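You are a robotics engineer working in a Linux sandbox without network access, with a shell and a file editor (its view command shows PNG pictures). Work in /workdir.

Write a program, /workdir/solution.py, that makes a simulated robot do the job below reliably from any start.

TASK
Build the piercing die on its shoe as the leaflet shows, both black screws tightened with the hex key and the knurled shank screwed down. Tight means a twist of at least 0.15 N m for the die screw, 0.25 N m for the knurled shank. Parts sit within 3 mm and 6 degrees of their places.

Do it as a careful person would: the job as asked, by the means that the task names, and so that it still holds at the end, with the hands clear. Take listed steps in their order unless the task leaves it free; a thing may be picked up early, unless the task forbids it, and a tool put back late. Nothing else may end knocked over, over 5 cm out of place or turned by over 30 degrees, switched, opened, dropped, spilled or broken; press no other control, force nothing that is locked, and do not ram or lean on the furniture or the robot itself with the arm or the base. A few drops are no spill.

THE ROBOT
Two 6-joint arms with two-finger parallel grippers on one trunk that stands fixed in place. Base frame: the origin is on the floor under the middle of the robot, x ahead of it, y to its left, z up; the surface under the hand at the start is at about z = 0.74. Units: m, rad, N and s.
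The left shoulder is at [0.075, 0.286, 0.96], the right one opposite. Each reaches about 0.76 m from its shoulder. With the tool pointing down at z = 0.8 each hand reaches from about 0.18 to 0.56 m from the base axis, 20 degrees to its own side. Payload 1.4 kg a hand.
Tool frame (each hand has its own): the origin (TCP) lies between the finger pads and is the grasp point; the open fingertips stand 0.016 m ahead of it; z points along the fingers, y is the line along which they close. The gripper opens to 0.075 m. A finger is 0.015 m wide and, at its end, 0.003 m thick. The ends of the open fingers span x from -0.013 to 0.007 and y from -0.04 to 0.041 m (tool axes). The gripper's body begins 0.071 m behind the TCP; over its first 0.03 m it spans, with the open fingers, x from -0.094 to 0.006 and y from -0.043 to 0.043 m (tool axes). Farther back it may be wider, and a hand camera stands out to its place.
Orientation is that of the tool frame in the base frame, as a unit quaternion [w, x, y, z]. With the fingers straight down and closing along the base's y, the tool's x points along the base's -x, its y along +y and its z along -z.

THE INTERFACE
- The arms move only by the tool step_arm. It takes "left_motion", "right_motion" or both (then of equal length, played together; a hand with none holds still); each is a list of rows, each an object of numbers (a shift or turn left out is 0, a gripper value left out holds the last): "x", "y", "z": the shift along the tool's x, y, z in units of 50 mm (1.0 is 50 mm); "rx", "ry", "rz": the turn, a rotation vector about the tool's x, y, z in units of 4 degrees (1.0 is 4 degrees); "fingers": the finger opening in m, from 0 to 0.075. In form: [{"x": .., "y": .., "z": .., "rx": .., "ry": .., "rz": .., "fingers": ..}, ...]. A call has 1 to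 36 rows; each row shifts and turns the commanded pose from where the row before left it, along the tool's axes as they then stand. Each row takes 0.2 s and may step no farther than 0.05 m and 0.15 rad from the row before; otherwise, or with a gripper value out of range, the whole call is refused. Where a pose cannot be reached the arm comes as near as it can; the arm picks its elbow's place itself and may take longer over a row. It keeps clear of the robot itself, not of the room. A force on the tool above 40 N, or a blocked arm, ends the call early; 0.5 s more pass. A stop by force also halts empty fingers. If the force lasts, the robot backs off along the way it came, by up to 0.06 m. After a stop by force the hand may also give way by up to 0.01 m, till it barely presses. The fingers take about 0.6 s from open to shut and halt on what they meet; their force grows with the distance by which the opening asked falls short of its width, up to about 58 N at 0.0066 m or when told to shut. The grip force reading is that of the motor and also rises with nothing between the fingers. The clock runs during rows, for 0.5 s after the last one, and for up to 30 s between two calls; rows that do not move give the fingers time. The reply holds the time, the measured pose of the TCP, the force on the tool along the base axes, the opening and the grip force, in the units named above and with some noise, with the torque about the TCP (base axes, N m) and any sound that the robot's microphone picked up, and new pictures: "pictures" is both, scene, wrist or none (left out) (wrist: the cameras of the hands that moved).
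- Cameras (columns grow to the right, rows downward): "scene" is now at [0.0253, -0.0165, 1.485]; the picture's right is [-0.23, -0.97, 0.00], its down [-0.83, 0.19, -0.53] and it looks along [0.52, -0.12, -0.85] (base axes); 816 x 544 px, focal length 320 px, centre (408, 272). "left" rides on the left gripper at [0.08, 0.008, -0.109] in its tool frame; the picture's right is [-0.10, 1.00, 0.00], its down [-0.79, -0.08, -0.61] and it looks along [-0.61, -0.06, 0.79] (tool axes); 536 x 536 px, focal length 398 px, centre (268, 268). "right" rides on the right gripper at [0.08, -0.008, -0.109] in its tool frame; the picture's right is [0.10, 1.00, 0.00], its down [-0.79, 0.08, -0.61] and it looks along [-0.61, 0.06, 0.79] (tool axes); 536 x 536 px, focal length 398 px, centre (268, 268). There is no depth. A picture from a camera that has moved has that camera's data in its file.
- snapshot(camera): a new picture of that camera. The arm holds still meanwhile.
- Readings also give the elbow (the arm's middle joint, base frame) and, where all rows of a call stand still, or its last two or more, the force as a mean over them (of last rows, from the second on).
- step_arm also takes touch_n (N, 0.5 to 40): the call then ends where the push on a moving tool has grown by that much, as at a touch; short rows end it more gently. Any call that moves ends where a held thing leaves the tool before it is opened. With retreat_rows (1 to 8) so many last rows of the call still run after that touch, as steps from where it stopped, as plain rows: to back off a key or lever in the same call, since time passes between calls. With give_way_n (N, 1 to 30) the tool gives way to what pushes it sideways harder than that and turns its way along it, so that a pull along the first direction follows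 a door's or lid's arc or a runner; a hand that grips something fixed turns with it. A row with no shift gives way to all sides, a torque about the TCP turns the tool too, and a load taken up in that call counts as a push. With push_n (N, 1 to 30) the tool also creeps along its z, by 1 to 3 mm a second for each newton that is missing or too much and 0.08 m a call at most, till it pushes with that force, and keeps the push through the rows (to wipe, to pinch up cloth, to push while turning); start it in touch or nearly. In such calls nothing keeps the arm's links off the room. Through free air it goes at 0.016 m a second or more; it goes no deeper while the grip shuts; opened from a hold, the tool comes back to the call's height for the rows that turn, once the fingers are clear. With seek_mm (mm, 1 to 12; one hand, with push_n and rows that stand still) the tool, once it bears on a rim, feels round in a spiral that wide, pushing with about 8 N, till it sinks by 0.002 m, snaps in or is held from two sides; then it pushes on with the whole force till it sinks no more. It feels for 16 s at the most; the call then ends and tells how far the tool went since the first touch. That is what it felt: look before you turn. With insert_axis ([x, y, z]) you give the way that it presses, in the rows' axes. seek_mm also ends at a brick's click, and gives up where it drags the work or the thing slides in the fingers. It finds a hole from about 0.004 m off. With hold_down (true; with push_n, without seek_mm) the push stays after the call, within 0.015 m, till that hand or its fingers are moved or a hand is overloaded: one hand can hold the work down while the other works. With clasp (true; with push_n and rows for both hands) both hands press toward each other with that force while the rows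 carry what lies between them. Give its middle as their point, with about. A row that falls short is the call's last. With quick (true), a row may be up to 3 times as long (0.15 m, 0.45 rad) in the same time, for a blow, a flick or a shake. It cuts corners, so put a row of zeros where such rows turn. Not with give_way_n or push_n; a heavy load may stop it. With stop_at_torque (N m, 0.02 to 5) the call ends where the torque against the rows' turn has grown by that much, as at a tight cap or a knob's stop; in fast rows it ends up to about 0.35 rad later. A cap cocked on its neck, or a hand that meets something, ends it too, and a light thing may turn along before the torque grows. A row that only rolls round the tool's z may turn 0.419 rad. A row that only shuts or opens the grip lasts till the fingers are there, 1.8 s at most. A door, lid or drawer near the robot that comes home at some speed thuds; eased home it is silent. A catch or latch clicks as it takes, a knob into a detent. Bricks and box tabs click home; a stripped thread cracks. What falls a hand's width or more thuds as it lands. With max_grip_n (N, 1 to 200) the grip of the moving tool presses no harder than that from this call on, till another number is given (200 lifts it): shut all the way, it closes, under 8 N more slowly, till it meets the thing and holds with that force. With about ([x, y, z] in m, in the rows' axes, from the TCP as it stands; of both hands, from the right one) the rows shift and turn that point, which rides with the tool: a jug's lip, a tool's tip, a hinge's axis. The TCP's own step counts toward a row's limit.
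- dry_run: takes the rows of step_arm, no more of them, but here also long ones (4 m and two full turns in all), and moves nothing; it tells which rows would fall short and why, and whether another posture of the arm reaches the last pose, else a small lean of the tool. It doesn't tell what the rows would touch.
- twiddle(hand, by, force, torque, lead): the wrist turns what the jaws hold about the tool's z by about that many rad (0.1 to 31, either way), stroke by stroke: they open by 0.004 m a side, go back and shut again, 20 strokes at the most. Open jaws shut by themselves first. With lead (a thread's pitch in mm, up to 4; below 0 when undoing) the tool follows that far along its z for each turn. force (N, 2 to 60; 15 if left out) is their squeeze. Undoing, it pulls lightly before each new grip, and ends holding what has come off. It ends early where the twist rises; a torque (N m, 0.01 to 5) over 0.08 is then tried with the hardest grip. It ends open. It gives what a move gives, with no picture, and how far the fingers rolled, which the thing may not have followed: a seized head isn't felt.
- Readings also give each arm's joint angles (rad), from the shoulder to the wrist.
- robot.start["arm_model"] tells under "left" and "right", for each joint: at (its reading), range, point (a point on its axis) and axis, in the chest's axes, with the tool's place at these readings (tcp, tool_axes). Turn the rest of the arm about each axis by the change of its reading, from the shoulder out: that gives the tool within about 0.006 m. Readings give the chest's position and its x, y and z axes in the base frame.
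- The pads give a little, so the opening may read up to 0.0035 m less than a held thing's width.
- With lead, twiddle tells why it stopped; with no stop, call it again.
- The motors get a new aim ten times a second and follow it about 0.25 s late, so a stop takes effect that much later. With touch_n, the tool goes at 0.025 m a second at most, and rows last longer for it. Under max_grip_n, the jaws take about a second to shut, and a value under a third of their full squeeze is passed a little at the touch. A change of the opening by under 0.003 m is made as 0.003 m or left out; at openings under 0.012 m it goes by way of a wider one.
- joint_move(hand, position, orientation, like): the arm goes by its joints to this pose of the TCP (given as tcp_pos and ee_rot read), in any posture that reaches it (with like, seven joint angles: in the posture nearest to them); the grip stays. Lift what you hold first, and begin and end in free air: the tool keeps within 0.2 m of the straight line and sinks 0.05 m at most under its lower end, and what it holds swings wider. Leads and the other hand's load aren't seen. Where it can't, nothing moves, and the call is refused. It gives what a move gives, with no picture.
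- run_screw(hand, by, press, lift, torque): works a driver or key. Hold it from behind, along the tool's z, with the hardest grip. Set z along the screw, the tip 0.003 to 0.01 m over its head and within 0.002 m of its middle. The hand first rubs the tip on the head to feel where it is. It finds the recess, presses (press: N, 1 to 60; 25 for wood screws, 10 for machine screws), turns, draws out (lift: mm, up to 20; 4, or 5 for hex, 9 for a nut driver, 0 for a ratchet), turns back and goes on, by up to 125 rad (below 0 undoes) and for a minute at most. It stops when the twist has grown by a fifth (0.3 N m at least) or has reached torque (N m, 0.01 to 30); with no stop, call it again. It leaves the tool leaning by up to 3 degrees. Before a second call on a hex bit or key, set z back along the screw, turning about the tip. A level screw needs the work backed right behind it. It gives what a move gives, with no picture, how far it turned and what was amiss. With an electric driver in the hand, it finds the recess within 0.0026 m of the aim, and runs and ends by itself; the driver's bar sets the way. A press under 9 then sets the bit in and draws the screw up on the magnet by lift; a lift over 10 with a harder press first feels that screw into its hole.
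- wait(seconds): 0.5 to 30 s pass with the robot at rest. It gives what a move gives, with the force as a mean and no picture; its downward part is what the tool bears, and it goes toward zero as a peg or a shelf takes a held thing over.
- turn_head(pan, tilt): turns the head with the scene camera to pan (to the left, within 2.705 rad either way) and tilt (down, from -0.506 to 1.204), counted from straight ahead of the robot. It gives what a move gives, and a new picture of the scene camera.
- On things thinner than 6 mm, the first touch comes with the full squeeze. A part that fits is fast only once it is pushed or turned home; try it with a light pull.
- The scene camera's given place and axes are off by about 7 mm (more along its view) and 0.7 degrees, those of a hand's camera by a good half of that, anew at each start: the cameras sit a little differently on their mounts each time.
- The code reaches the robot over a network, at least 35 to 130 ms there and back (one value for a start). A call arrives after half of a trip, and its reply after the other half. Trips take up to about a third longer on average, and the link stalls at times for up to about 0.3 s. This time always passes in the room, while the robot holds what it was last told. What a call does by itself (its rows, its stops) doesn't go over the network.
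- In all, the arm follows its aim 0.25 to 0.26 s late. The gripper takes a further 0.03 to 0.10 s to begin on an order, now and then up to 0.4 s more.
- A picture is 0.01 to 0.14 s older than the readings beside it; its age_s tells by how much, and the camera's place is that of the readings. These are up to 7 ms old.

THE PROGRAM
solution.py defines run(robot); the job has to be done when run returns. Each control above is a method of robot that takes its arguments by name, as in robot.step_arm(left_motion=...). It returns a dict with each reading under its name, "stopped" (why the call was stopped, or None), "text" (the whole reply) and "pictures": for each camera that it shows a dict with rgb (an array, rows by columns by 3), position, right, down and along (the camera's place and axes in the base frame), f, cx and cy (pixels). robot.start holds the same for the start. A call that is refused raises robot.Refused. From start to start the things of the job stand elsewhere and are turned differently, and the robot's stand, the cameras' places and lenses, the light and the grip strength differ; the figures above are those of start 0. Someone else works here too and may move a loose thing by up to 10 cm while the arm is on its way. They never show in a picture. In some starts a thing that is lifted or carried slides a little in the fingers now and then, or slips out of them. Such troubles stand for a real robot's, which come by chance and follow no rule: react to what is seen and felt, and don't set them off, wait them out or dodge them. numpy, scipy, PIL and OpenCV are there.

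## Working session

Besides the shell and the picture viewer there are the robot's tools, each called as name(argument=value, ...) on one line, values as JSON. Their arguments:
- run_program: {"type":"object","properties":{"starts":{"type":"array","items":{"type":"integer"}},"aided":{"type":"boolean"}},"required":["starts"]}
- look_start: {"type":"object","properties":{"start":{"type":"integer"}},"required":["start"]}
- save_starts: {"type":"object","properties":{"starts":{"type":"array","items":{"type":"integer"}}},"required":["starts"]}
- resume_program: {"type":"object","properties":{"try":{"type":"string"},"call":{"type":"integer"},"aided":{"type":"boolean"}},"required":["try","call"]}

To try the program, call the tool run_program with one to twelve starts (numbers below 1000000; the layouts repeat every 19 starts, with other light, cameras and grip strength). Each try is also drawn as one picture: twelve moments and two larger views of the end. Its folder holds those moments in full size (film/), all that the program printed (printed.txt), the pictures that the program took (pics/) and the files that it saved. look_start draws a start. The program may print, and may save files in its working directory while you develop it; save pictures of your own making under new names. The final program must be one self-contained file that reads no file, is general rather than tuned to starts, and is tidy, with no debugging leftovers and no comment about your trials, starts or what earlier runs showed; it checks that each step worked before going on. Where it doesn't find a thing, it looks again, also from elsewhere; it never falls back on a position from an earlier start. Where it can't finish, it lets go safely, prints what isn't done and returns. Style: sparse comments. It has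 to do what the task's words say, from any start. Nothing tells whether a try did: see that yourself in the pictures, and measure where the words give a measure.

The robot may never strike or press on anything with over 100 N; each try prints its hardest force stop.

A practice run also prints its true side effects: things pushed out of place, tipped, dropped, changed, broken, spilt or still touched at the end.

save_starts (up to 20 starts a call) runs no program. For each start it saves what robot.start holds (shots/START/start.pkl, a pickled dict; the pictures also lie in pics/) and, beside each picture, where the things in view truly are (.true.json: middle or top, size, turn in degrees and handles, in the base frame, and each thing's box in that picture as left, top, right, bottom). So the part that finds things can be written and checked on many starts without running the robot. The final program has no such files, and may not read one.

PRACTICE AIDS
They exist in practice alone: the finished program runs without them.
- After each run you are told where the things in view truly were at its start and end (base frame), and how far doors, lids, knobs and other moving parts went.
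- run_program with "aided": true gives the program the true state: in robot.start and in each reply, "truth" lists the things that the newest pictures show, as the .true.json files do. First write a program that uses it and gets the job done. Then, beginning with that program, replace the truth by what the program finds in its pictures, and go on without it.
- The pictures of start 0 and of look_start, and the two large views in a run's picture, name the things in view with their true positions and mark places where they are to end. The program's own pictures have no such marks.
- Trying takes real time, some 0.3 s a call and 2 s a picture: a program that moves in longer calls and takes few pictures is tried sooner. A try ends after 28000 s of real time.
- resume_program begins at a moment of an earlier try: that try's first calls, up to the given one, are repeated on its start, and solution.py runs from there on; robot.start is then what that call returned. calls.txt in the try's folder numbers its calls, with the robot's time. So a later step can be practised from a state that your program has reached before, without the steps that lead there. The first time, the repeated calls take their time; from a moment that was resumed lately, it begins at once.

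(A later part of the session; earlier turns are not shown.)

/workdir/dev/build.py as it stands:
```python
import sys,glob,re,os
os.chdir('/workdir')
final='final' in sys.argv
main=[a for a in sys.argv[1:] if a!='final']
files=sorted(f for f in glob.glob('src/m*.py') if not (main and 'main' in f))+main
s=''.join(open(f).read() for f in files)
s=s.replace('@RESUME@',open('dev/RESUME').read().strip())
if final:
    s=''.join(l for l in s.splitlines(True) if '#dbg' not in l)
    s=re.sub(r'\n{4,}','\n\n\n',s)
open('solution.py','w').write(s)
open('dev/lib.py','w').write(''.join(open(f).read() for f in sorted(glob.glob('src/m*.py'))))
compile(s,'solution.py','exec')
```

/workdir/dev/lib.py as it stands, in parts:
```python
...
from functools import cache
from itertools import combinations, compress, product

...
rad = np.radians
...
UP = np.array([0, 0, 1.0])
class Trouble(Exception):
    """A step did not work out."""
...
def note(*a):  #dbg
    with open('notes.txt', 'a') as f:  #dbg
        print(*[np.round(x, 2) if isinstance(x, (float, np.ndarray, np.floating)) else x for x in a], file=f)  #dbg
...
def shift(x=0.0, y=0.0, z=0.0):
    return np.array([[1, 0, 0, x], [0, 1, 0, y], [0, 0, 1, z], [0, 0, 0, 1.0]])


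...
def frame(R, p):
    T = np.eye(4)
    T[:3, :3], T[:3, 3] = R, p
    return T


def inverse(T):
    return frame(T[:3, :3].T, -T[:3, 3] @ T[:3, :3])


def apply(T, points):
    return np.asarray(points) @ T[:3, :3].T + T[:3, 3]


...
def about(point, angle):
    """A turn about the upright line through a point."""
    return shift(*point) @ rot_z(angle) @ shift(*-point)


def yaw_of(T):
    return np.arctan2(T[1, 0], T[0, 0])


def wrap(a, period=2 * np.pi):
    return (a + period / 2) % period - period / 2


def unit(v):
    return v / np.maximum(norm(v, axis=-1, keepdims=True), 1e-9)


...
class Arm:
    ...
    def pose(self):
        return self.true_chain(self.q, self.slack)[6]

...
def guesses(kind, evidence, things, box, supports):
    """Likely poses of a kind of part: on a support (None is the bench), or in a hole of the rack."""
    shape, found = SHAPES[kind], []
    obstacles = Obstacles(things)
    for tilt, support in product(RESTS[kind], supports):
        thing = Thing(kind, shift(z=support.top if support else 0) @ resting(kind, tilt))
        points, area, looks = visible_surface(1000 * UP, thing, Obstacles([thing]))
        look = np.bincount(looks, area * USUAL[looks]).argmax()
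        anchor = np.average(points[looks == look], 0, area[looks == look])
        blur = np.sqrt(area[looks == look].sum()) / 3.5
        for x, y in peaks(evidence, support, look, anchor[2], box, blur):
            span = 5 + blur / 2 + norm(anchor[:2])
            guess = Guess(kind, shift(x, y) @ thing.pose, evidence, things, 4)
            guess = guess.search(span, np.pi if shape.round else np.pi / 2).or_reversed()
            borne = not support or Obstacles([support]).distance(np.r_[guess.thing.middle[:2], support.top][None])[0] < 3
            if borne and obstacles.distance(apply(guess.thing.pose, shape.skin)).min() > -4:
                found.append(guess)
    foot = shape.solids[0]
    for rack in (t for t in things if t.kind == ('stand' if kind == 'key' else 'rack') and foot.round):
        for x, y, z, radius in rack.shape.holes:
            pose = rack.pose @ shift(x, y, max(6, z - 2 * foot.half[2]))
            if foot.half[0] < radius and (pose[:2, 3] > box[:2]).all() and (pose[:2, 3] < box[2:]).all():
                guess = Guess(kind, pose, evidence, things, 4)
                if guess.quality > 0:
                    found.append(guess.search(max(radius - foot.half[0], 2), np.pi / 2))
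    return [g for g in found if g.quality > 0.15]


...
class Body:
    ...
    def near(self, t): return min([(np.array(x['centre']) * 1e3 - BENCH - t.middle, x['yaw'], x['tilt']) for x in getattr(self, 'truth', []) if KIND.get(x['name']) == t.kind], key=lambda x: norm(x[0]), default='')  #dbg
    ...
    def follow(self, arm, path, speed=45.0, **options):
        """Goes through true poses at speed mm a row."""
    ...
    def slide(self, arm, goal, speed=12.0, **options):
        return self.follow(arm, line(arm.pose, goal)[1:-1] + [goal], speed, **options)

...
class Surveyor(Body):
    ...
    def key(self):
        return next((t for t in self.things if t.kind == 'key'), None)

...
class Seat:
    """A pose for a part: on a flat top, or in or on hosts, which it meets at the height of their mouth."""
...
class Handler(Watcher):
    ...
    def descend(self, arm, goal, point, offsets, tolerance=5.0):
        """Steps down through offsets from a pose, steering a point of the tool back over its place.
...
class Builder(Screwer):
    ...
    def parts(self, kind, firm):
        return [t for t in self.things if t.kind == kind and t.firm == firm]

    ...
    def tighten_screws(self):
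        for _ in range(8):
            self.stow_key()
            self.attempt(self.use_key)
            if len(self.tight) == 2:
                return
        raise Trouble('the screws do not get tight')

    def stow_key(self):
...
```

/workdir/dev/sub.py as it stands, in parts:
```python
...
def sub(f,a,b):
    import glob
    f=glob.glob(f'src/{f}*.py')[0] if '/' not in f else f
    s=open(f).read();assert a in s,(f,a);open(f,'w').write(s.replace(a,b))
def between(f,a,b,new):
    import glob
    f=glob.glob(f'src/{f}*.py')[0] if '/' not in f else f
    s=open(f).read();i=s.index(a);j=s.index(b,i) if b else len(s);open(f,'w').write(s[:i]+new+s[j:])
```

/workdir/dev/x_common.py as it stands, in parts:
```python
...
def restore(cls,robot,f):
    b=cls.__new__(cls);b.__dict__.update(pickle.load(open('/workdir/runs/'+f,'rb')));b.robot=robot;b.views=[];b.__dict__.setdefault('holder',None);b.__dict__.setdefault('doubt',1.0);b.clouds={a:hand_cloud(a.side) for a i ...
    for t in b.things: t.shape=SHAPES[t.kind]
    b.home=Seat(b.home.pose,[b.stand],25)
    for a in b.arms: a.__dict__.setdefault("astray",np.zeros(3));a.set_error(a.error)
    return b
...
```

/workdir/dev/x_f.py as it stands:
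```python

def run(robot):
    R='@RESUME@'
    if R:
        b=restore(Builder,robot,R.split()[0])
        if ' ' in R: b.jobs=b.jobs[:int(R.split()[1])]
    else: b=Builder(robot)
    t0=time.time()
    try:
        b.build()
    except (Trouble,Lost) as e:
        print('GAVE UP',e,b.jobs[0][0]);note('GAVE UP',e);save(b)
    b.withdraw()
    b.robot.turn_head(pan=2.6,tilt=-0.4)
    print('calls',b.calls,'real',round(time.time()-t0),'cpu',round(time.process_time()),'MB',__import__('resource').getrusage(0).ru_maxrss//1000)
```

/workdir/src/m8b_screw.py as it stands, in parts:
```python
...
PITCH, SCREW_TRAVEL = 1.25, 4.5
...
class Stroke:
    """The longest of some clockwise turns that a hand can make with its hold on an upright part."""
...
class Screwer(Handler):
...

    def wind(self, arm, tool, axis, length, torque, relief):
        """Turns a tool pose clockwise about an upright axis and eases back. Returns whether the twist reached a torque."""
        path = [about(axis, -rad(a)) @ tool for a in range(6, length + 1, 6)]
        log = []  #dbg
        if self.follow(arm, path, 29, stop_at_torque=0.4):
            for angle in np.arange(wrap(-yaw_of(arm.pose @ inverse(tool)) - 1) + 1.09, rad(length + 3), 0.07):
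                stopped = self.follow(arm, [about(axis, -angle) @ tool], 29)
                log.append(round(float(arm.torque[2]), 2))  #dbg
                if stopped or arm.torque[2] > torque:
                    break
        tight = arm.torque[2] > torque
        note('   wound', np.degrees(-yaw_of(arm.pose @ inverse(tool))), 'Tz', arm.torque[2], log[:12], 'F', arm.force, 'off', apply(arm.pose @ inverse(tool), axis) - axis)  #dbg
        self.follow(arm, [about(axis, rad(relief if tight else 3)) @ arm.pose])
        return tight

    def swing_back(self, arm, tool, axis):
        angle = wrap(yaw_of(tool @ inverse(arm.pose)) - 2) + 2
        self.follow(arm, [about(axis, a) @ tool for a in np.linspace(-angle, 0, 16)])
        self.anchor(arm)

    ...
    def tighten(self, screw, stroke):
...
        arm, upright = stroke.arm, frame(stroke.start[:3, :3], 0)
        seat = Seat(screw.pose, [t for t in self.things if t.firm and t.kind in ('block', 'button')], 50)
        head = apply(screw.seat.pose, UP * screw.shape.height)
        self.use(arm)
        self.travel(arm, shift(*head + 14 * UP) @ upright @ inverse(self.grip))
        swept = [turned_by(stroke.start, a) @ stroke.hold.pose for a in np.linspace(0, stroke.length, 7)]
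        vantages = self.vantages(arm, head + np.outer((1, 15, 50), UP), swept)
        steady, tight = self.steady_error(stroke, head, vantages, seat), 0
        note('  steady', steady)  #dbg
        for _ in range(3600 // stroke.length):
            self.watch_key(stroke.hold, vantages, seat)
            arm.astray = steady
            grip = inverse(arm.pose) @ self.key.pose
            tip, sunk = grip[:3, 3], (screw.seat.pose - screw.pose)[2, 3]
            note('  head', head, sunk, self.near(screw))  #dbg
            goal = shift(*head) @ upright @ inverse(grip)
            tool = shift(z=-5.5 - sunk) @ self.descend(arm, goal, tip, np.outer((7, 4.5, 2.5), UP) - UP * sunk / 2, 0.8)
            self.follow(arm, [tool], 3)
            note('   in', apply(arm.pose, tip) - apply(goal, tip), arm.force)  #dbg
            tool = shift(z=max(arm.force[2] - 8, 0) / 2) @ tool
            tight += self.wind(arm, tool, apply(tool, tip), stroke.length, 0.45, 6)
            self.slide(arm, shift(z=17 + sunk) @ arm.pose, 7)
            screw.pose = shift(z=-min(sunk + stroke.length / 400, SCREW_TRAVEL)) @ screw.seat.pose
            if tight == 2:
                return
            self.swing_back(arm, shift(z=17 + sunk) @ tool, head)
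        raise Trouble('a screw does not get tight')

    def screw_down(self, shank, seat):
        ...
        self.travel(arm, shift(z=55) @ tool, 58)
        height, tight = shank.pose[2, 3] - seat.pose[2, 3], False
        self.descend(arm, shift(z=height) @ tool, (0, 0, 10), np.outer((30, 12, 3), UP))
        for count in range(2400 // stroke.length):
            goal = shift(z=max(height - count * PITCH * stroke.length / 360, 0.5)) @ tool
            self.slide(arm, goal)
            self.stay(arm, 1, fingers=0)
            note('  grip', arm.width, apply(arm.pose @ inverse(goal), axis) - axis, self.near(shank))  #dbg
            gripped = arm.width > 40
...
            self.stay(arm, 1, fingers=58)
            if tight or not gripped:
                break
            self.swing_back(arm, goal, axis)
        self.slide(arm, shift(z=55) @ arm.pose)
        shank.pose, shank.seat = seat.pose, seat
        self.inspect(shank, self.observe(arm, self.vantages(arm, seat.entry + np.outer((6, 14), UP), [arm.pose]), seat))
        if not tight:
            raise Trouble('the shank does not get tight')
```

View /workdir/v/a.png

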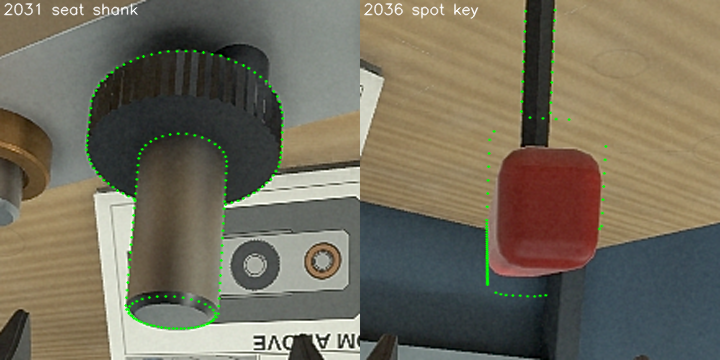

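resume_program(try="067_start134", call=475, aided=true)

```text
start 134: the program ran to its end; ended at 844 s after 181 calls; force stops 0; side effects: die key is still touched; picture: runs/068_start134/film.png
truly, at the start (base frame, m): guide pillar middle [0.493, 0.22, 0.801], turned -90.0 degrees; dowel pin middle [0.571, 0.049, 0.757], turned -74.0 degrees; die button middle [0.655, 0.178, 0.752], turned 39.0 degrees; die spring middle [0.592, -0.161, 0.765], turned 62.0 degrees; guide bush middle [0.35, -0.593, 0.753], turned 149.0 degrees; punch middle [0.355, -0.022, 0.764], turned 161.0 degrees; guide pillar middle [0.493, 0.17, 0.801], turned -90.0 degrees; dowel pin middle [0.605, 0.137, 0.757], turned 37.0 degrees; die button middle [0.375, 0.023, 0.752], turned -173.0 degrees; die spring middle [0.535, -0.288, 0.765], turned 70.0 degrees; guide bush middle [0.48, -0.378, 0.753], turned -77.0 degrees; punch middle [0.273, -0.118, 0.764], turned -120.0 degrees; die block middle [0.356, -0.33, 0.748], turned 153.0 degrees; punch plate middle [0.361, -0.175, 0.749], turned 80.0 degrees; die screw middle [0.599, -0.094, 0.745], turned 7.0 degrees; die screw middle [0.57, 0.097, 0.745], turned -115.0 degrees
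truly, at the end (base frame, m): guide pillar middle [0.493, 0.22, 0.801], turned -90.0 degrees; dowel pin middle [0.44, -0.133, 0.763], turned -89.0 degrees; die button middle [0.458, -0.098, 0.778], turned -7.0 degrees; die spring middle [0.592, -0.161, 0.765], turned 62.0 degrees; guide bush middle [0.35, -0.593, 0.753], turned 149.0 degrees; punch middle [0.355, -0.022, 0.764], turned 161.0 degrees; guide pillar middle [0.493, 0.17, 0.801], turned -90.0 degrees; dowel pin middle [0.476, -0.087, 0.763], turned -22.0 degrees; die button middle [0.458, -0.123, 0.778], turned -7.0 degrees; die spring middle [0.535, -0.288, 0.765], turned 70.0 degrees; guide bush middle [0.48, -0.378, 0.753], turned -77.0 degrees; punch middle [0.273, -0.118, 0.764], turned -120.0 degrees; die block middle [0.458, -0.11, 0.773], turned -90.0 degrees; punch plate middle [0.361, -0.175, 0.749], turned 80.0 degrees; die screw middle [0.476, -0.133, 0.778], turned 175.0 degrees; die screw middle [0.44, -0.087, 0.779], turned 150.0 degrees
```

```bash
cd /workdir; grep -E "^@|head|held|steady" runs/068_start134/notes.txt | cut -c1-175
```

```text
  held [ 1.76 -0.14 -0.75] 1.01 
@ air0 d [ 1.4 -1.5 -0.4] fw/side [-1.4 -1.6] F [-4.6 -1.4 -0.9] dq [-0.07  0.16 -0.21  0.02 -0.27  0.02] q [13. 29. 87. 47. 37. 66.]
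@ air21 d [-1.4 -0.  -1.2] fw/side [-0.6  1.3] F [3.6 0.4 0.7] dq [ 0.08  0.15 -0.02  0.22  0.04  0.09] q [ 15.  21. 101.  28.  28.  41.]
@ air42 d [-2.5 -1.1 -2.6] fw/side [-2.5  0.9] F [ 3.3  0.4 -0.7] dq [0.   0.15 0.2  0.21 0.16 0.38] q [ 18.  16. 109.  16.  15.  19.]
@ air63 d [-2.8 -1.6 -3.3] fw/side [-3.1 -0.4] F [-1.3  0.  -0.8] dq [0.06 0.24 0.16 0.25 0.07 0.45] q [ 23.  15. 112.  12.  -0.  -1.]
@ air84 d [-0.2  0.3 -0.2] fw/side [-0.2  0.3] F [-0.4 -0.1  0.6] dq [-0.08  0.13 -0.23  0.2   0.48  0.45] q [ 27.  16. 109.  16. -16. -21.]
@ air105 d [-0.6  0.1 -0.9] fw/side [-0.6 -0.1] F [-3.4 -2.7 -1.2] dq [-0.08  0.09 -0.02  0.02  0.38  0.25] q [ 30.  21. 101.  27. -29. -43.]
@ air126 d [-1.  2. -1.] fw/side [-2.1  0.9] F [-4.4 -4.6 -2.7] dq [ 0.03 -0.06  0.19 -0.3   0.57  0.31] q [ 32.  29.  88.  46. -38. -68.]
@ air0 d [ 1.6 -0.9 -0.2] fw/side [-0.8 -1.6] F [-3.1 -0.2 -1.1] dq [-0.02 -0.01 -0.   -0.35 -0.39 -0.46] q [13. 29. 87. 46. 37. 66.]
@ air21 d [-1.5 -0.6 -2.6] fw/side [-1.2  1.1] F [ 5.8  1.3 -0.3] dq [-0.06  0.36 -0.04  0.22  0.2   0.25] q [ 15.  21. 101.  28.  29.  41.]
@ air42 d [-1.5 -0.6 -2.3] fw/side [-1.5  0.6] F [ 4.4 -0.1 -0.4] dq [-0.13  0.48 -0.34  0.55  0.46  0.42] q [ 18.  17. 108.  16.  16.  19.]
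@ air63 d [-1.4 -0.9 -3.2] fw/side [-1.6 -0.3] F [ 4.9  0.3 -1. ] dq [-0.08  0.39  0.03  0.07  0.27  0.28] q [ 22.  15. 112.  12.  -0.  -1.]
@ air84 d [ 0.7 -0.7  0.5] fw/side [ 0.6 -0.7] F [-2.7 -2.2 -1.4] dq [-0.18  0.11 -0.32  0.24  0.36  0.48] q [ 26.  16. 109.  16. -16. -21.]
@ air105 d [0.1 1.1 0.1] fw/side [-0.2  1.1] F [-3.1 -3.  -1.1] dq [-0.11  0.09 -0.22  0.01  0.63  0.51] q [ 30.  21. 101.  27. -29. -43.]
@ air126 d [-0.2  0.8 -0.4] fw/side [-0.7  0.4] F [3.1 1.2 0.8] dq [-0.    0.2  -0.31  0.18  0.28  0.19] q [ 32.  29.  88.  47. -38. -68.]
  held [ 2.51 -0.26 -0.59] 0.73 
  head [ 467.8  -136.35   53.5 ] 0.0 (array([8.2 , 3.35, 0.  ]), -71.0, 0) tilt [ 0.54 -0.29 -0.38]
@ trim [0.33 3.29 1.43]
@ hover d [-0.4 -0.2  3.5] fw/side [-0.3  0.4] F [ 1.5  0.7 -0.3] dq [-0.18  0.36 -0.49  0.77 -0.41  0.25] q [14. 30. 88. 45. 37. 66.]
@ down0 d [0.4 0.1 1.9] fw/side [ 0.1 -0.4] F [-2.9 -1.7  0.5] dq [-0.12  0.36 -0.87  1.09 -0.43  0.18] q [14. 30. 88. 45. 37. 66.]
@ down-2 d [-0.4 -0.1 -0.3] fw/side [-0.1  0.4] F [-0.9 -0.1  0.5] dq [-0.14  0.18 -0.55  0.96 -0.42  0.2 ] q [14. 30. 89. 44. 37. 66.]
@ down-4 d [-0.6  0.5 -1.1] fw/side [0.5 0.6] F [ 2.6 -1.5  4.8] dq [-0.2   0.06 -0.6   1.05 -0.25  0.12] q [14. 30. 89. 44. 37. 66.]
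@ down-5.5 d [-0.3  1.5 -1.5] fw/side [1.4 0.4] F [ 2.3 -1.4  7.2] dq [-0.15  0.03 -0.74  1.14 -0.09  0.09] q [14. 30. 89. 44. 37. 66.]
@ turn21 d [ 1.1  4.2 -4.7] fw/side [4.3 0.8] F [ 4.2  0.3 -0.6] dq [-0.26  0.34 -0.22  0.12  0.94  0.82] q [ 15.  23. 103.  23.  29.  41.]
@ turn42 d [ 2.1  3.5 -4.8] fw/side [3.9 1.1] F [4.5 0.5 2.2] dq [-0.08  0.18  0.08 -0.48  0.3   0.42] q [ 19.  18. 111.  11.  15.  19.]
@ turn63 d [ 2.8  2.4 -4.7] fw/side [3.5 1.2] F [ 2.2  0.7 -0.3] dq [-0.2   0.24 -0.04 -0.44  0.38  0.82] q [ 23.  16. 114.   7.  -1.  -0.]
@ turn84 d [ 3.   1.6 -4.9] fw/side [3.  1.5] F [-2.2 -2.2 -2.5] dq [-0.11 -0.03  0.58 -1.18 -0.14  0.59] q [ 27.  18. 112.  10. -17. -21.]
@ turn105 d [ 2.5  0.6 -4.3] fw/side [2.2 1.4] F [-1.9 -3.5 -2.7] dq [-0.29 -0.    0.2  -0.5  -0.13  0.29] q [ 30.  22. 104.  23. -30. -43.]
@ turn126 d [ 1.1 -0.5 -4.4] fw/side [1.2 0.4] F [-3.1 -4.4 -2.7] dq [-0.16  0.08  0.05 -0.04 -0.45  0.31] q [ 32.  30.  90.  43. -39. -69.]
@ back d [ 2.5 -2.2 -5.1] fw/side [ 3.4 -0.1] F [4.3 4.3 0.3] dq [-0.08  0.34 -0.26  0.14 -0.45 -0.14] q [ 32.  29.  92.  40. -39. -65.]
@ up d [ 2.6 -1.8  9.6] fw/side [3.2 0.3] F [-0.4  0.9 -2.9] dq [-0.03  0.29  0.06 -0.29  0.08  0.08] q [ 32.  28.  90.  43. -39. -65.]
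  held [ 2.62 -0.26 -0.54] 1.08 
  head [ 467.8  -136.35   53.5 ] 0.33 (array([8.2 , 3.35, 0.  ]), 175.0, 0) tilt [ 0.26  1.04 -0.13]
@ trim [-0.75  2.96  1.82]
@ hover d [0.2 0.3 3.3] fw/side [ 0.3 -0.2] F [ 2.5 -1.2  0.8] dq [-0.13  0.22 -0.11  0.18 -0.33  0.4 ] q [13. 29. 90. 43. 38. 66.]
@ down0 d [0.5 0.2 0.5] fw/side [ 0.3 -0.5] F [-1.2  0.   0.3] dq [-0.13  0.06  0.01 -0.02 -0.37  0.23] q [13. 29. 91. 42. 38. 66.]
@ down-2 d [-0.1  0.4 -1. ] fw/side [0.4 0.1] F [ 1.  -0.9  1.8] dq [-0.13  0.01 -0.01  0.14 -0.29  0.34] q [13. 29. 91. 42. 38. 66.]
@ down-4 d [ 0.1  0.8 -1.4] fw/side [0.8 0. ] F [ 4.  -1.   6.2] dq [-0.17 -0.17 -0.07  0.26 -0.18  0.31] q [13. 29. 91. 41. 38. 66.]
@ down-5.5 d [ 0.3  2.2 -1.7] fw/side [ 2.2 -0.1] F [ 2.6 -1.6  7.7] dq [-0.16 -0.22 -0.18  0.26  0.1   0.2 ] q [13. 29. 91. 41. 38. 66.]
@ turn21 d [ 0.6  3.8 -4.1] fw/side [3.7 1.2] F [2.  0.  1.5] dq [-0.02  0.11 -0.   -0.3   0.29  0.2 ] q [ 15.  22. 105.  20.  29.  40.]
@ turn42 d [ 1.3  3.  -4. ] fw/side [3.  1.3] F [ 0.   0.4 -0.5] dq [-0.21  0.05  0.14 -0.5   0.59  0.67] q [ 19.  17. 113.   8.  16.  19.]
@ turn63 d [ 2.2  2.1 -4.2] fw/side [2.8 1.1] F [2.4 0.4 0.5] dq [-0.21  0.12  0.13 -0.71  0.17  0.39] q [ 23.  16. 116.   4.  -1.  -1.]
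@ turn84 d [ 1.9  1.5 -3.9] fw/side [2.  1.5] F [-1.3 -2.3 -3.5] dq [-0.31 -0.02  0.24 -0.72  0.16  0.31] q [ 27.  17. 113.   9. -18. -21.]
@ turn105 d [ 1.7  0.5 -4.5] fw/side [1.4 1.1] F [-2.  -3.7 -1.7] dq [-0.11 -0.16  0.68 -1.15 -0.4   0.44] q [ 31.  22. 105.  21. -32. -43.]
@ turn126 d [ 0.6 -0.  -4.4] fw/side [0.5 0.4] F [-2.7 -5.1 -2.7] dq [-0.26 -0.21  0.53 -0.76 -0.13  0.66] q [ 33.  30.  91.  42. -40. -69.]
@ back d [ 1.4 -1.3 -5.2] fw/side [ 1.9 -0.1] F [ 0.   0.6 -0.9] dq [-0.01  0.42 -0.4   0.43 -0.45 -0.44] q [ 32.  29.  93.  39. -40. -65.]
@ up d [ 1.1 -2.   9.9] fw/side [ 2.1 -0.8] F [-1.3 -1.3 -2.6] dq [-0.14  0.2   0.18 -0.29  0.08  0.21] q [ 32.  28.  91.  43. -40. -65.]
  held [ 2.81 -0.22 -0.59] 1.78 
  head [ 467.8  -136.35   53.5 ] 0.66 (array([8.2 , 3.35, 0.  ]), 56.0, 0) tilt [ 0.1   1.78 -0.02]
@ trim [0.06 2.99 0.08]
@ hover d [ 0.1 -0.5  1.6] fw/side [-0.5 -0.1] F [-0.1 -0.4  1.5] dq [-0.15  0.31 -0.61  0.87 -0.33  0.26] q [13. 29. 91. 42. 39. 66.]
@ down0 d [ 0.8 -0.1 -0.9] fw/side [-0.1 -0.8] F [ 0.1 -0.3  0.7] dq [-0.22  0.36 -0.65  0.78 -0.27  0.29] q [13. 30. 91. 42. 39. 66.]
@ down-2 d [ 0.7 -0.1 -1.5] fw/side [ 0.  -0.7] F [ 1.7 -1.8  6.2] dq [-0.19  0.25 -0.81  1.03 -0.28  0.26] q [13. 30. 91. 42. 39. 66.]
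@ down-4 d [ 0.7  1.2 -1.8] fw/side [ 1.2 -0.6] F [ 2.7 -0.9  6.3] dq [-0.3   0.13 -0.93  1.21  0.08  0.37] q [13. 30. 91. 41. 39. 66.]
@ down-5.5 d [ 0.9  2.  -2.5] fw/side [ 2.1 -0.7] F [ 1.2 -2.6  8.7] dq [-0.26  0.08 -0.95  1.07  0.18 -0.04] q [13. 30. 91. 41. 39. 66.]
@ turn21 d [ 3.7  5.1 -2.1] fw/side [ 6.2 -1. ] F [ 1.9 -2.3  6.3] dq [-0.2  -0.11 -0.41 -0.13  0.73  0.09] q [ 15.  21. 106.  19.  30.  40.]
@ turn42 d [ 5.7  4.  -2.1] fw/side [ 6.9 -0.8] F [-3.5 -1.6  3.9] dq [-0.21 -0.03 -0.5  -0.32  0.39  0.27] q [ 19.  17. 114.   7.  16.  19.]
@ turn63 d [ 7.7  2.5 -2.2] fw/side [ 8.1 -0.4] F [ 2.2 -0.4  6.1] dq [-0.16 -0.17  0.06 -1.29 -0.02  0.93] q [ 23.  15. 117.   2.  -2.  -0.]
@ turn84 d [ 6.3  1.7 -2.4] fw/side [6.3 1.7] F [-3.  -3.2 -1. ] dq [-0.22 -0.36  0.31 -1.32 -0.18  0.74] q [ 27.  17. 114.   7. -18. -20.]
@ turn105 d [ 5.9 -0.9 -3.2] fw/side [5.8 1.3] F [-2.8 -4.2  1.4] dq [-0.24 -0.28  0.3  -1.1  -0.8   0.62] q [ 31.  22. 105.  20. -33. -42.]
@ turn126 d [ 4.5 -3.  -3.5] fw/side [5.3 0.8] F [-3.4 -4.1  1.3] dq [-0.34 -0.3   0.27 -0.7  -0.95  0.85] q [ 33.  30.  91.  42. -42. -68.]
@ back d [ 5.7 -5.1 -2.7] fw/side [ 7.7 -0.3] F [3.1 3.9 1.3] dq [-0.11  0.2  -0.39  0.5  -0.5  -0.27] q [ 32.  29.  93.  39. -41. -65.]
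@ up d [ 5.4 -5.  12.8] fw/side [ 7.3 -0.4] F [-0.4  0.3 -2.8] dq [-0.07  0.16  0.21 -0.33  0.13  0.15] q [ 32.  28.  91.  42. -41. -65.]
  held [ 3.17 -0.21 -0.98] 4.96 
  head [ 467.8  -136.35   53.5 ] 0.99 (array([ 8.2 ,  3.35, -1.  ]), 3.0, 0) tilt [ 0.03  4.95 -0.03]
@ trim [ 0.24  2.33 -0.74]
@ hover d [ 0.8 -0.   2.8] fw/side [ 0.  -0.8] F [-0.2 -0.3  0.8] dq [-0.11  0.05 -0.46  0.83 -0.21  0.41] q [12. 29. 92. 40. 42. 67.]
@ down0 d [ 1.   0.1 -1.1] fw/side [ 0.2 -1. ] F [ 2.6 -0.8  4.3] dq [-0.09  0.04 -0.36  0.52 -0.28  0.32] q [12. 29. 93. 39. 42. 67.]
@ down-2 d [ 1.1  1.4 -1.3] fw/side [ 1.5 -0.9] F [ 2.5 -1.8  4.7] dq [-0.13  0.01 -0.64  0.82  0.03  0.29] q [12. 29. 93. 39. 42. 66.]
@ down-4 d [ 0.8  2.7 -2. ] fw/side [ 2.8 -0.5] F [ 0.4 -0.2  6.9] dq [-0.18 -0.15 -0.56  0.75  0.38  0.21] q [12. 29. 93. 38. 42. 66.]
@ down-5.5 d [ 1.2  4.5 -2.3] fw/side [ 4.6 -0.7] F [-0.2 -0.9  9.2] dq [-0.2  -0.29 -0.45  0.46  0.76  0.02] q [12. 29. 94. 38. 43. 66.]
@ turn21 d [ 5.4  7.6 -1.9] fw/side [ 9.2 -1.4] F [ 2.1 -0.9  7. ] dq [-0.19 -0.03 -0.46 -0.69  1.35 -0.11] q [ 14.  21. 109.  14.  33.  40.]
@ turn42 d [ 8.   5.7 -1.9] fw/side [ 9.7 -1.1] F [-0.2 -1.6  5.2] dq [-0.09 -0.01 -0.48 -0.91  0.66  0.45] q [ 18.  16. 117.   0.  17.  18.]
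@ turn63 d [ 9.5  3.  -1.9] fw/side [10.  -0.6] F [ 0.4 -0.7  6. ] dq [-0.11 -0.14 -0.08 -1.53 -0.12  0.65] q [ 23.  14. 120.  -4.  -2.  -0.]
@ turn84 d [ 8.3  1.6 -2.7] fw/side [8.3 1.6] F [-1.3 -2.6  2.5] dq [-0.16 -0.16  0.01 -1.41 -0.43  0.6 ] q [ 28.  16. 117.   1. -20. -20.]
@ turn105 d [ 7.6 -1.3 -3.7] fw/side [7.6 1.5] F [-0.7 -4.5 -1.5] dq [-0.25 -0.32  0.46 -1.71 -0.89  0.85] q [ 32.  21. 109.  15. -36. -42.]
@ turn126 d [ 5.8 -4.1 -4.4] fw/side [7.  0.9] F [-2.3 -5.  -0.2] dq [-0.22 -0.25  0.39 -1.03 -1.44  0.87] q [ 34.  30.  93.  39. -45. -69.]
@ back d [ 7.  -5.6 -5.6] fw/side [9.  0.1] F [2.2 2.  0. ] dq [-0.1   0.09  0.28 -0.38 -0.39 -0.13] q [ 33.  29.  96.  35. -45. -65.]
@ up d [ 6.4 -5.2  9.3] fw/side [8.3 0.1] F [ 0.2  0.8 -2.3] dq [ 0.02  0.45 -0.06 -0.06  0.1  -0.06] q [ 33.  28.  93.  38. -45. -65.]
  held [ 1.98 -0.23  0.07] 10.59 
  head [ 467.8  -136.35   53.5 ] 1.32 (array([ 8.2 ,  3.35, -1.  ]), -65.0, 0) tilt [-0.01 10.59  0.06]
@ trim [-0.8   3.11  0.94]
@ hover d [ 0.1 -0.   3.5] fw/side [-0.  -0.1] F [ 0.1 -0.1  0.7] dq [-0.16  0.14 -0.38  0.67 -0.5   0.58] q [10. 28. 96. 36. 47. 67.]
@ down0 d [-0.5  0.3 -0.8] fw/side [0.2 0.5] F [-1.1 -0.8  0.3] dq [-0.11  0.19 -0.48  0.88 -0.42  0.68] q [10. 28. 97. 35. 47. 67.]
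@ down-2 d [-0.4  0.8 -2.1] fw/side [0.7 0.5] F [-0.7 -0.5  0.7] dq [-0.02  0.02 -0.34  0.68 -0.4   0.49] q [10. 28. 97. 34. 47. 67.]
@ down-4 d [-0.4  1.7 -4.5] fw/side [1.7 0.6] F [ 0.5 -0.2  0.5] dq [-0.06  0.25 -0.52  0.75 -0.14  0.52] q [10. 29. 97. 34. 48. 67.]
@ down-5.5 d [-0.2  1.5 -5.5] fw/side [1.5 0.4] F [ 2.2 -0.5  0.5] dq [-0.09  0.06 -0.33  0.57 -0.18  0.47] q [10. 29. 97. 34. 48. 67.]
@ turn21 d [ 0.2  2.6 -5.7] fw/side [2.4 1. ] F [ 3.4 -0.6  1.7] dq [-0.23  0.11 -0.1   0.08  0.55  0.59] q [ 13.  19. 115.   6.  37.  39.]
@ turn42 d [ 0.4  2.3 -5.2] fw/side [1.8 1.4] F [3.8 0.8 0.4] dq [-0.08 -0.06  0.01 -0.08  0.16  0.46] q [ 17.  14. 124.  -9.  19.  17.]
@ turn63 d [ 1.   1.7 -6. ] fw/side [1.6 1.2] F [1.3 0.1 3.1] dq [-0.21  0.1   0.07 -0.4   0.32  0.64] q [ 23.  12. 127. -13.  -2.  -0.]
@ turn84 d [ 1.1  1.2 -6. ] fw/side [1.1 1.2] F [-2.9 -3.3  0.3] dq [-0.22  0.08  0.14 -0.58  0.2   0.76] q [ 29.  14. 123.  -8. -22. -18.]
@ turn105 d [ 0.8  0.7 -6.3] fw/side [0.5 1. ] F [-3.1 -4.   0.3] dq [-0.29 -0.1   0.5  -1.05  0.22  1.04] q [ 34.  20. 113.   8. -40. -40.]
@ turn126 d [ 0.2  0.7 -6.5] fw/side [-0.3  0.7] F [-3.5 -5.3 -3. ] dq [-0.21 -0.14  0.5  -0.91 -0.06  0.96] q [ 36.  30.  95.  37. -50. -70.]
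@ back d [ 1.  -1.2 -6.4] fw/side [ 1.5 -0.3] F [1.1 0.8 2.3] dq [ 0.01 -0.01  0.22 -0.12 -0.63 -0.26] q [ 36.  28.  98.  32. -50. -65.]
@ up d [ 0.4 -1.6 10.1] fw/side [ 1.3 -1. ] F [ 0.5 -0.1 -4.1] dq [-0.1   0.05  0.31 -0.37  0.15  0.2 ] q [ 36.  27.  96.  35. -50. -65.]
  held [ 2.07 -0.24 -0.05] 11.13 
  head [ 467.8  -136.35   53.5 ] 1.32 (array([ 8.2 ,  3.35, -1.  ]), 175.0, 0) tilt [ 0.01 11.13  0.02]
```

```bash
cd /workdir; cp -r src v/src_066; PYTHONPATH=dev python - <<'E'
from sub import *
between('m8b_','    def wind(','    def swing_back(','''    def wind(self, arm, tool, axis, start, end, torque):
        """Turns a tool pose clockwise about an upright axis, in degrees. Returns whether the twist reached a torque."""
        path = [about(axis, -rad(a)) @ tool for a in range(start + 6, end + 1, 6)]
        log = []  #dbg
        if self.follow(arm, path, 29, stop_at_torque=float(np.clip(0.45 - arm.torque[2], 0.1, 0.4))):
            for angle in np.arange(wrap(-yaw_of(arm.pose @ inverse(tool)) - 1) + 1.09, rad(end + 3), 0.07):
                stopped = self.follow(arm, [about(axis, -angle) @ tool], 29)
                log.append(round(float(arm.torque[2]), 2))  #dbg
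                if stopped or arm.torque[2] > torque:
                    break
        note('   wound', np.degrees(-yaw_of(arm.pose @ inverse(tool))), 'Tz', arm.torque[2], log[:12], 'F', arm.force, 'off', apply(arm.pose @ inverse(tool), axis) - axis)  #dbg
        return arm.torque[2] > torque

    def drive(self, stroke, head, sunk):
        """Sets the key into a screw and turns it for one stroke. Returns whether the screw is tight.

        A hard press would bend the wrist and push the tip off the recess, so the height follows the force.
        """
        arm = stroke.arm
        grip = inverse(arm.pose) @ self.key.pose
        goal = shift(*head) @ frame(stroke.start[:3, :3], 0) @ inverse(grip)
        aimed = self.descend(arm, goal, grip[:3, 3], np.outer((7, 4.5, 2.5), UP) - UP * sunk / 2, 0.8)
        for level in (-2.5 - sunk, -4.5 - sunk):
            self.follow(arm, [shift(z=level) @ aimed], 3)
            note('   in', apply(arm.pose, grip[:3, 3]) - head, arm.force)  #dbg
            if arm.force[2] > 3.5:
                break
        for start, end in pairwise(angle for angle in (0, 18, 42, 66, 96, 126) if angle <= stroke.length):
            level = max(level + np.clip(0.35 * (arm.force[2] - 2), -1.5, 2), -4.5 - sunk)
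            tight = self.wind(arm, shift(z=level) @ goal, head, start, end, 0.45)
            d = apply(arm.pose, grip[:3, 3]) - head; note('    seg', level + sunk, 'fw', d @ unit(arm.pose[:3, 2] * (1, 1, 0)), 'z', d[2] + sunk)  #dbg
            if tight:
                break
        self.follow(arm, [about(head, rad(6 if tight else 3)) @ arm.pose])
        self.slide(arm, shift(z=17 + sunk) @ arm.pose, 7)
        self.swing_back(arm, shift(z=12) @ aimed, head)
        return tight

''')
between('m8b_','            grip = inverse(arm.pose) @ self.key.pose\n            tip, sunk','        raise Trouble(\'a screw does not get tight\')','''            sunk = (screw.seat.pose - screw.pose)[2, 3]
            note('  head', head, sunk, self.near(screw))  #dbg
            tight += self.drive(stroke, head, sunk)
            screw.pose = shift(z=-min(sunk + stroke.length / 400, SCREW_TRAVEL)) @ screw.seat.pose
            if tight == 2:
                return
''')
sub('m8b_','''        arm, upright = stroke.arm, frame(stroke.start[:3, :3], 0)
        seat = Seat(screw.pose, [t''','''        arm, upright = stroke.arm, frame(stroke.start[:3, :3], 0)
        seat = Seat(screw.pose, [t''')
sub('m8b_','''            gripped = arm.width > 40
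            tight = gripped and self.wind(arm, shift(z=-2) @ goal, axis, stroke.length, 0.55, 3.5)
''','''            if gripped := arm.width > 40:
                tight = self.wind(arm, shift(z=-2) @ goal, axis, 0, stroke.length, 0.55)
                self.follow(arm, [about(axis, rad(3.5)) @ arm.pose])
''')
sub('m0_','import combinations, compress, product','import combinations, compress, pairwise, product')
sub('m4d_',"""    for rack in (t for t in things if t.kind == ('stand' if kind == 'key' else 'rack') and foot.round):""",
"""    for rack in (t for t in things if foot.round and (t.kind == 'rack' or (t.kind, kind) == ('stand', 'key'))):""")
sub('m9_build','for _ in range(8):\n            self.stow_key()','for _ in range(16):\n            self.stow_key()')
E
grep -n "'key'\|'stand'\|'rack'" src/m3_things.py; echo '067_start134/state460.pkl 1' > dev/RESUME;  python dev/build.py dev/x_common.py dev/x_f.py; sed -n '/def tighten(/,/def screw_down/p' src/m8b_screw.py
cat > dev/x_t.py <<'E'

def run(robot):
    b=restore(Builder,robot,'@RESUME@')
    arm,hold=b.holder,b.origin.hold
    for screw in b.parts('screw',True):
        stroke=Stroke(b,b.key,shift(*screw.pose[:2,3],48),arm,hold,18,20,(126,66))
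        try: b.tighten(screw,stroke)
        except Trouble as e: note('TROUBLE',e);break
E
echo '067_start134/state475.pkl' > dev/RESUME;  python dev/build.py dev/x_common.py dev/x_t.py
```

```text
112:    'rack': drilled((200, 165), 4, 25, 'cream', RACK_HOLES, clamps(111, (22, 22), 5, 'cream')),
123:    'stand': drilled((50, 55), 4, 25, 'cream', [(0, 0, 4.4)], clamps(35, (16.5, 17), 4, 'cream', (10.5, 5.5))),
124:    'key': Shape([Solid(0, 100, 6.75, 'black', sides=6), Solid(100, 118, (80, 18), 'red', 3, 2.5)]),
136:         'shank': 1, 'key': 1}
140:         'spring': (0, 90), 'plate': (0,), 'bush': (0, 81, 180), 'punch': (0, 87), 'shank': (108,), 'key': (90,)}
145:    T = (rot_x if kind == 'key' else rot_y)(rad(tilt)) @ shift(z=-SHAPES[kind].height / 2)
163:        if self.firm and self.kind in ('shoe', 'rack', 'block', 'plate'):
    def tighten(self, screw, stroke):
        """Sets the key into a screw and turns it, stroke by stroke, till it has met the torque twice."""
        arm, upright = stroke.arm, frame(stroke.start[:3, :3], 0)
        seat = Seat(screw.pose, [t for t in self.things if t.firm and t.kind in ('block', 'button')], 50)
        head = apply(screw.seat.pose, UP * screw.shape.height)
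        self.use(arm)
        self.travel(arm, shift(*head + 14 * UP) @ upright @ inverse(self.grip))
        swept = [turned_by(stroke.start, a) @ stroke.hold.pose for a in np.linspace(0, stroke.length, 7)]
        vantages = self.vantages(arm, head + np.outer((1, 15, 50), UP), swept)
        steady, tight = self.steady_error(stroke, head, vantages, seat), 0
        note('  steady', steady)  #dbg
        for _ in range(3600 // stroke.length):
            self.watch_key(stroke.hold, vantages, seat)
            arm.astray = steady
            sunk = (screw.seat.pose - screw.pose)[2, 3]
            note('  head', head, sunk, self.near(screw))  #dbg
            tight += self.drive(stroke, head, sunk)
            screw.pose = shift(z=-min(sunk + stroke.length / 400, SCREW_TRAVEL)) @ screw.seat.pose
            if tight == 2:
                return
        raise Trouble('a screw does not get tight')

    def screw_down(self, shank, seat):
```

resume_program(try="067_start134", call=475, aided=true)

```text
start 134: the program ran to its end; ended at 1858 s after 1056 calls; force stops 0; side effects: die key is still touched; picture: runs/069_start134/film.png
truly, at the start (base frame, m): guide pillar middle [0.493, 0.22, 0.801], turned -90.0 degrees; dowel pin middle [0.571, 0.049, 0.757], turned -74.0 degrees; die button middle [0.655, 0.178, 0.752], turned 39.0 degrees; die spring middle [0.592, -0.161, 0.765], turned 62.0 degrees; guide bush middle [0.35, -0.593, 0.753], turned 149.0 degrees; punch middle [0.355, -0.022, 0.764], turned 161.0 degrees; guide pillar middle [0.493, 0.17, 0.801], turned -90.0 degrees; dowel pin middle [0.605, 0.137, 0.757], turned 37.0 degrees; die button middle [0.375, 0.023, 0.752], turned -173.0 degrees; die spring middle [0.535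, -0.288, 0.765], turned 70.0 degrees; guide bush middle [0.48, -0.378, 0.753], turned -77.0 degrees; punch middle [0.273, -0.118, 0.764], turned -120.0 degrees; die block middle [0.356, -0.33, 0.748], turned 153.0 degrees; punch plate middle [0.361, -0.175, 0.749], turned 80.0 degrees; die screw middle [0.599, -0.094, 0.745], turned 7.0 degrees; die screw middle [0.57, 0.097, 0.745], turned -115.0 degrees
truly, at the end (base frame, m): guide pillar middle [0.493, 0.22, 0.801], turned -90.0 degrees; die button middle [0.458, -0.098, 0.778], turned -7.0 degrees; die spring middle [0.592, -0.161, 0.765], turned 62.0 degrees; punch middle [0.355, -0.022, 0.764], turned 161.0 degrees; guide pillar middle [0.493, 0.17, 0.801], turned -90.0 degrees; die button middle [0.458, -0.123, 0.778], turned -7.0 degrees; die spring middle [0.535, -0.288, 0.765], turned 70.0 degrees; guide bush middle [0.48, -0.378, 0.753], turned -77.0 degrees; punch middle [0.273, -0.118, 0.764], turned -120.0 degrees; die block middle [0.458, -0.11, 0.773], turned -90.0 degrees; punch plate middle [0.361, -0.175, 0.749], turned 80.0 degrees; die screw middle [0.44, -0.087, 0.774], turned 126.0 degrees; knurled shank middle [0.651, 0.09, 0.759], turned 116.0 degrees; red hex key middle [0.44, -0.086, 0.866], turned 91.0 degrees; leaflet middle [0.781, -0.188, 0.873], turned -87.0 degrees
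```

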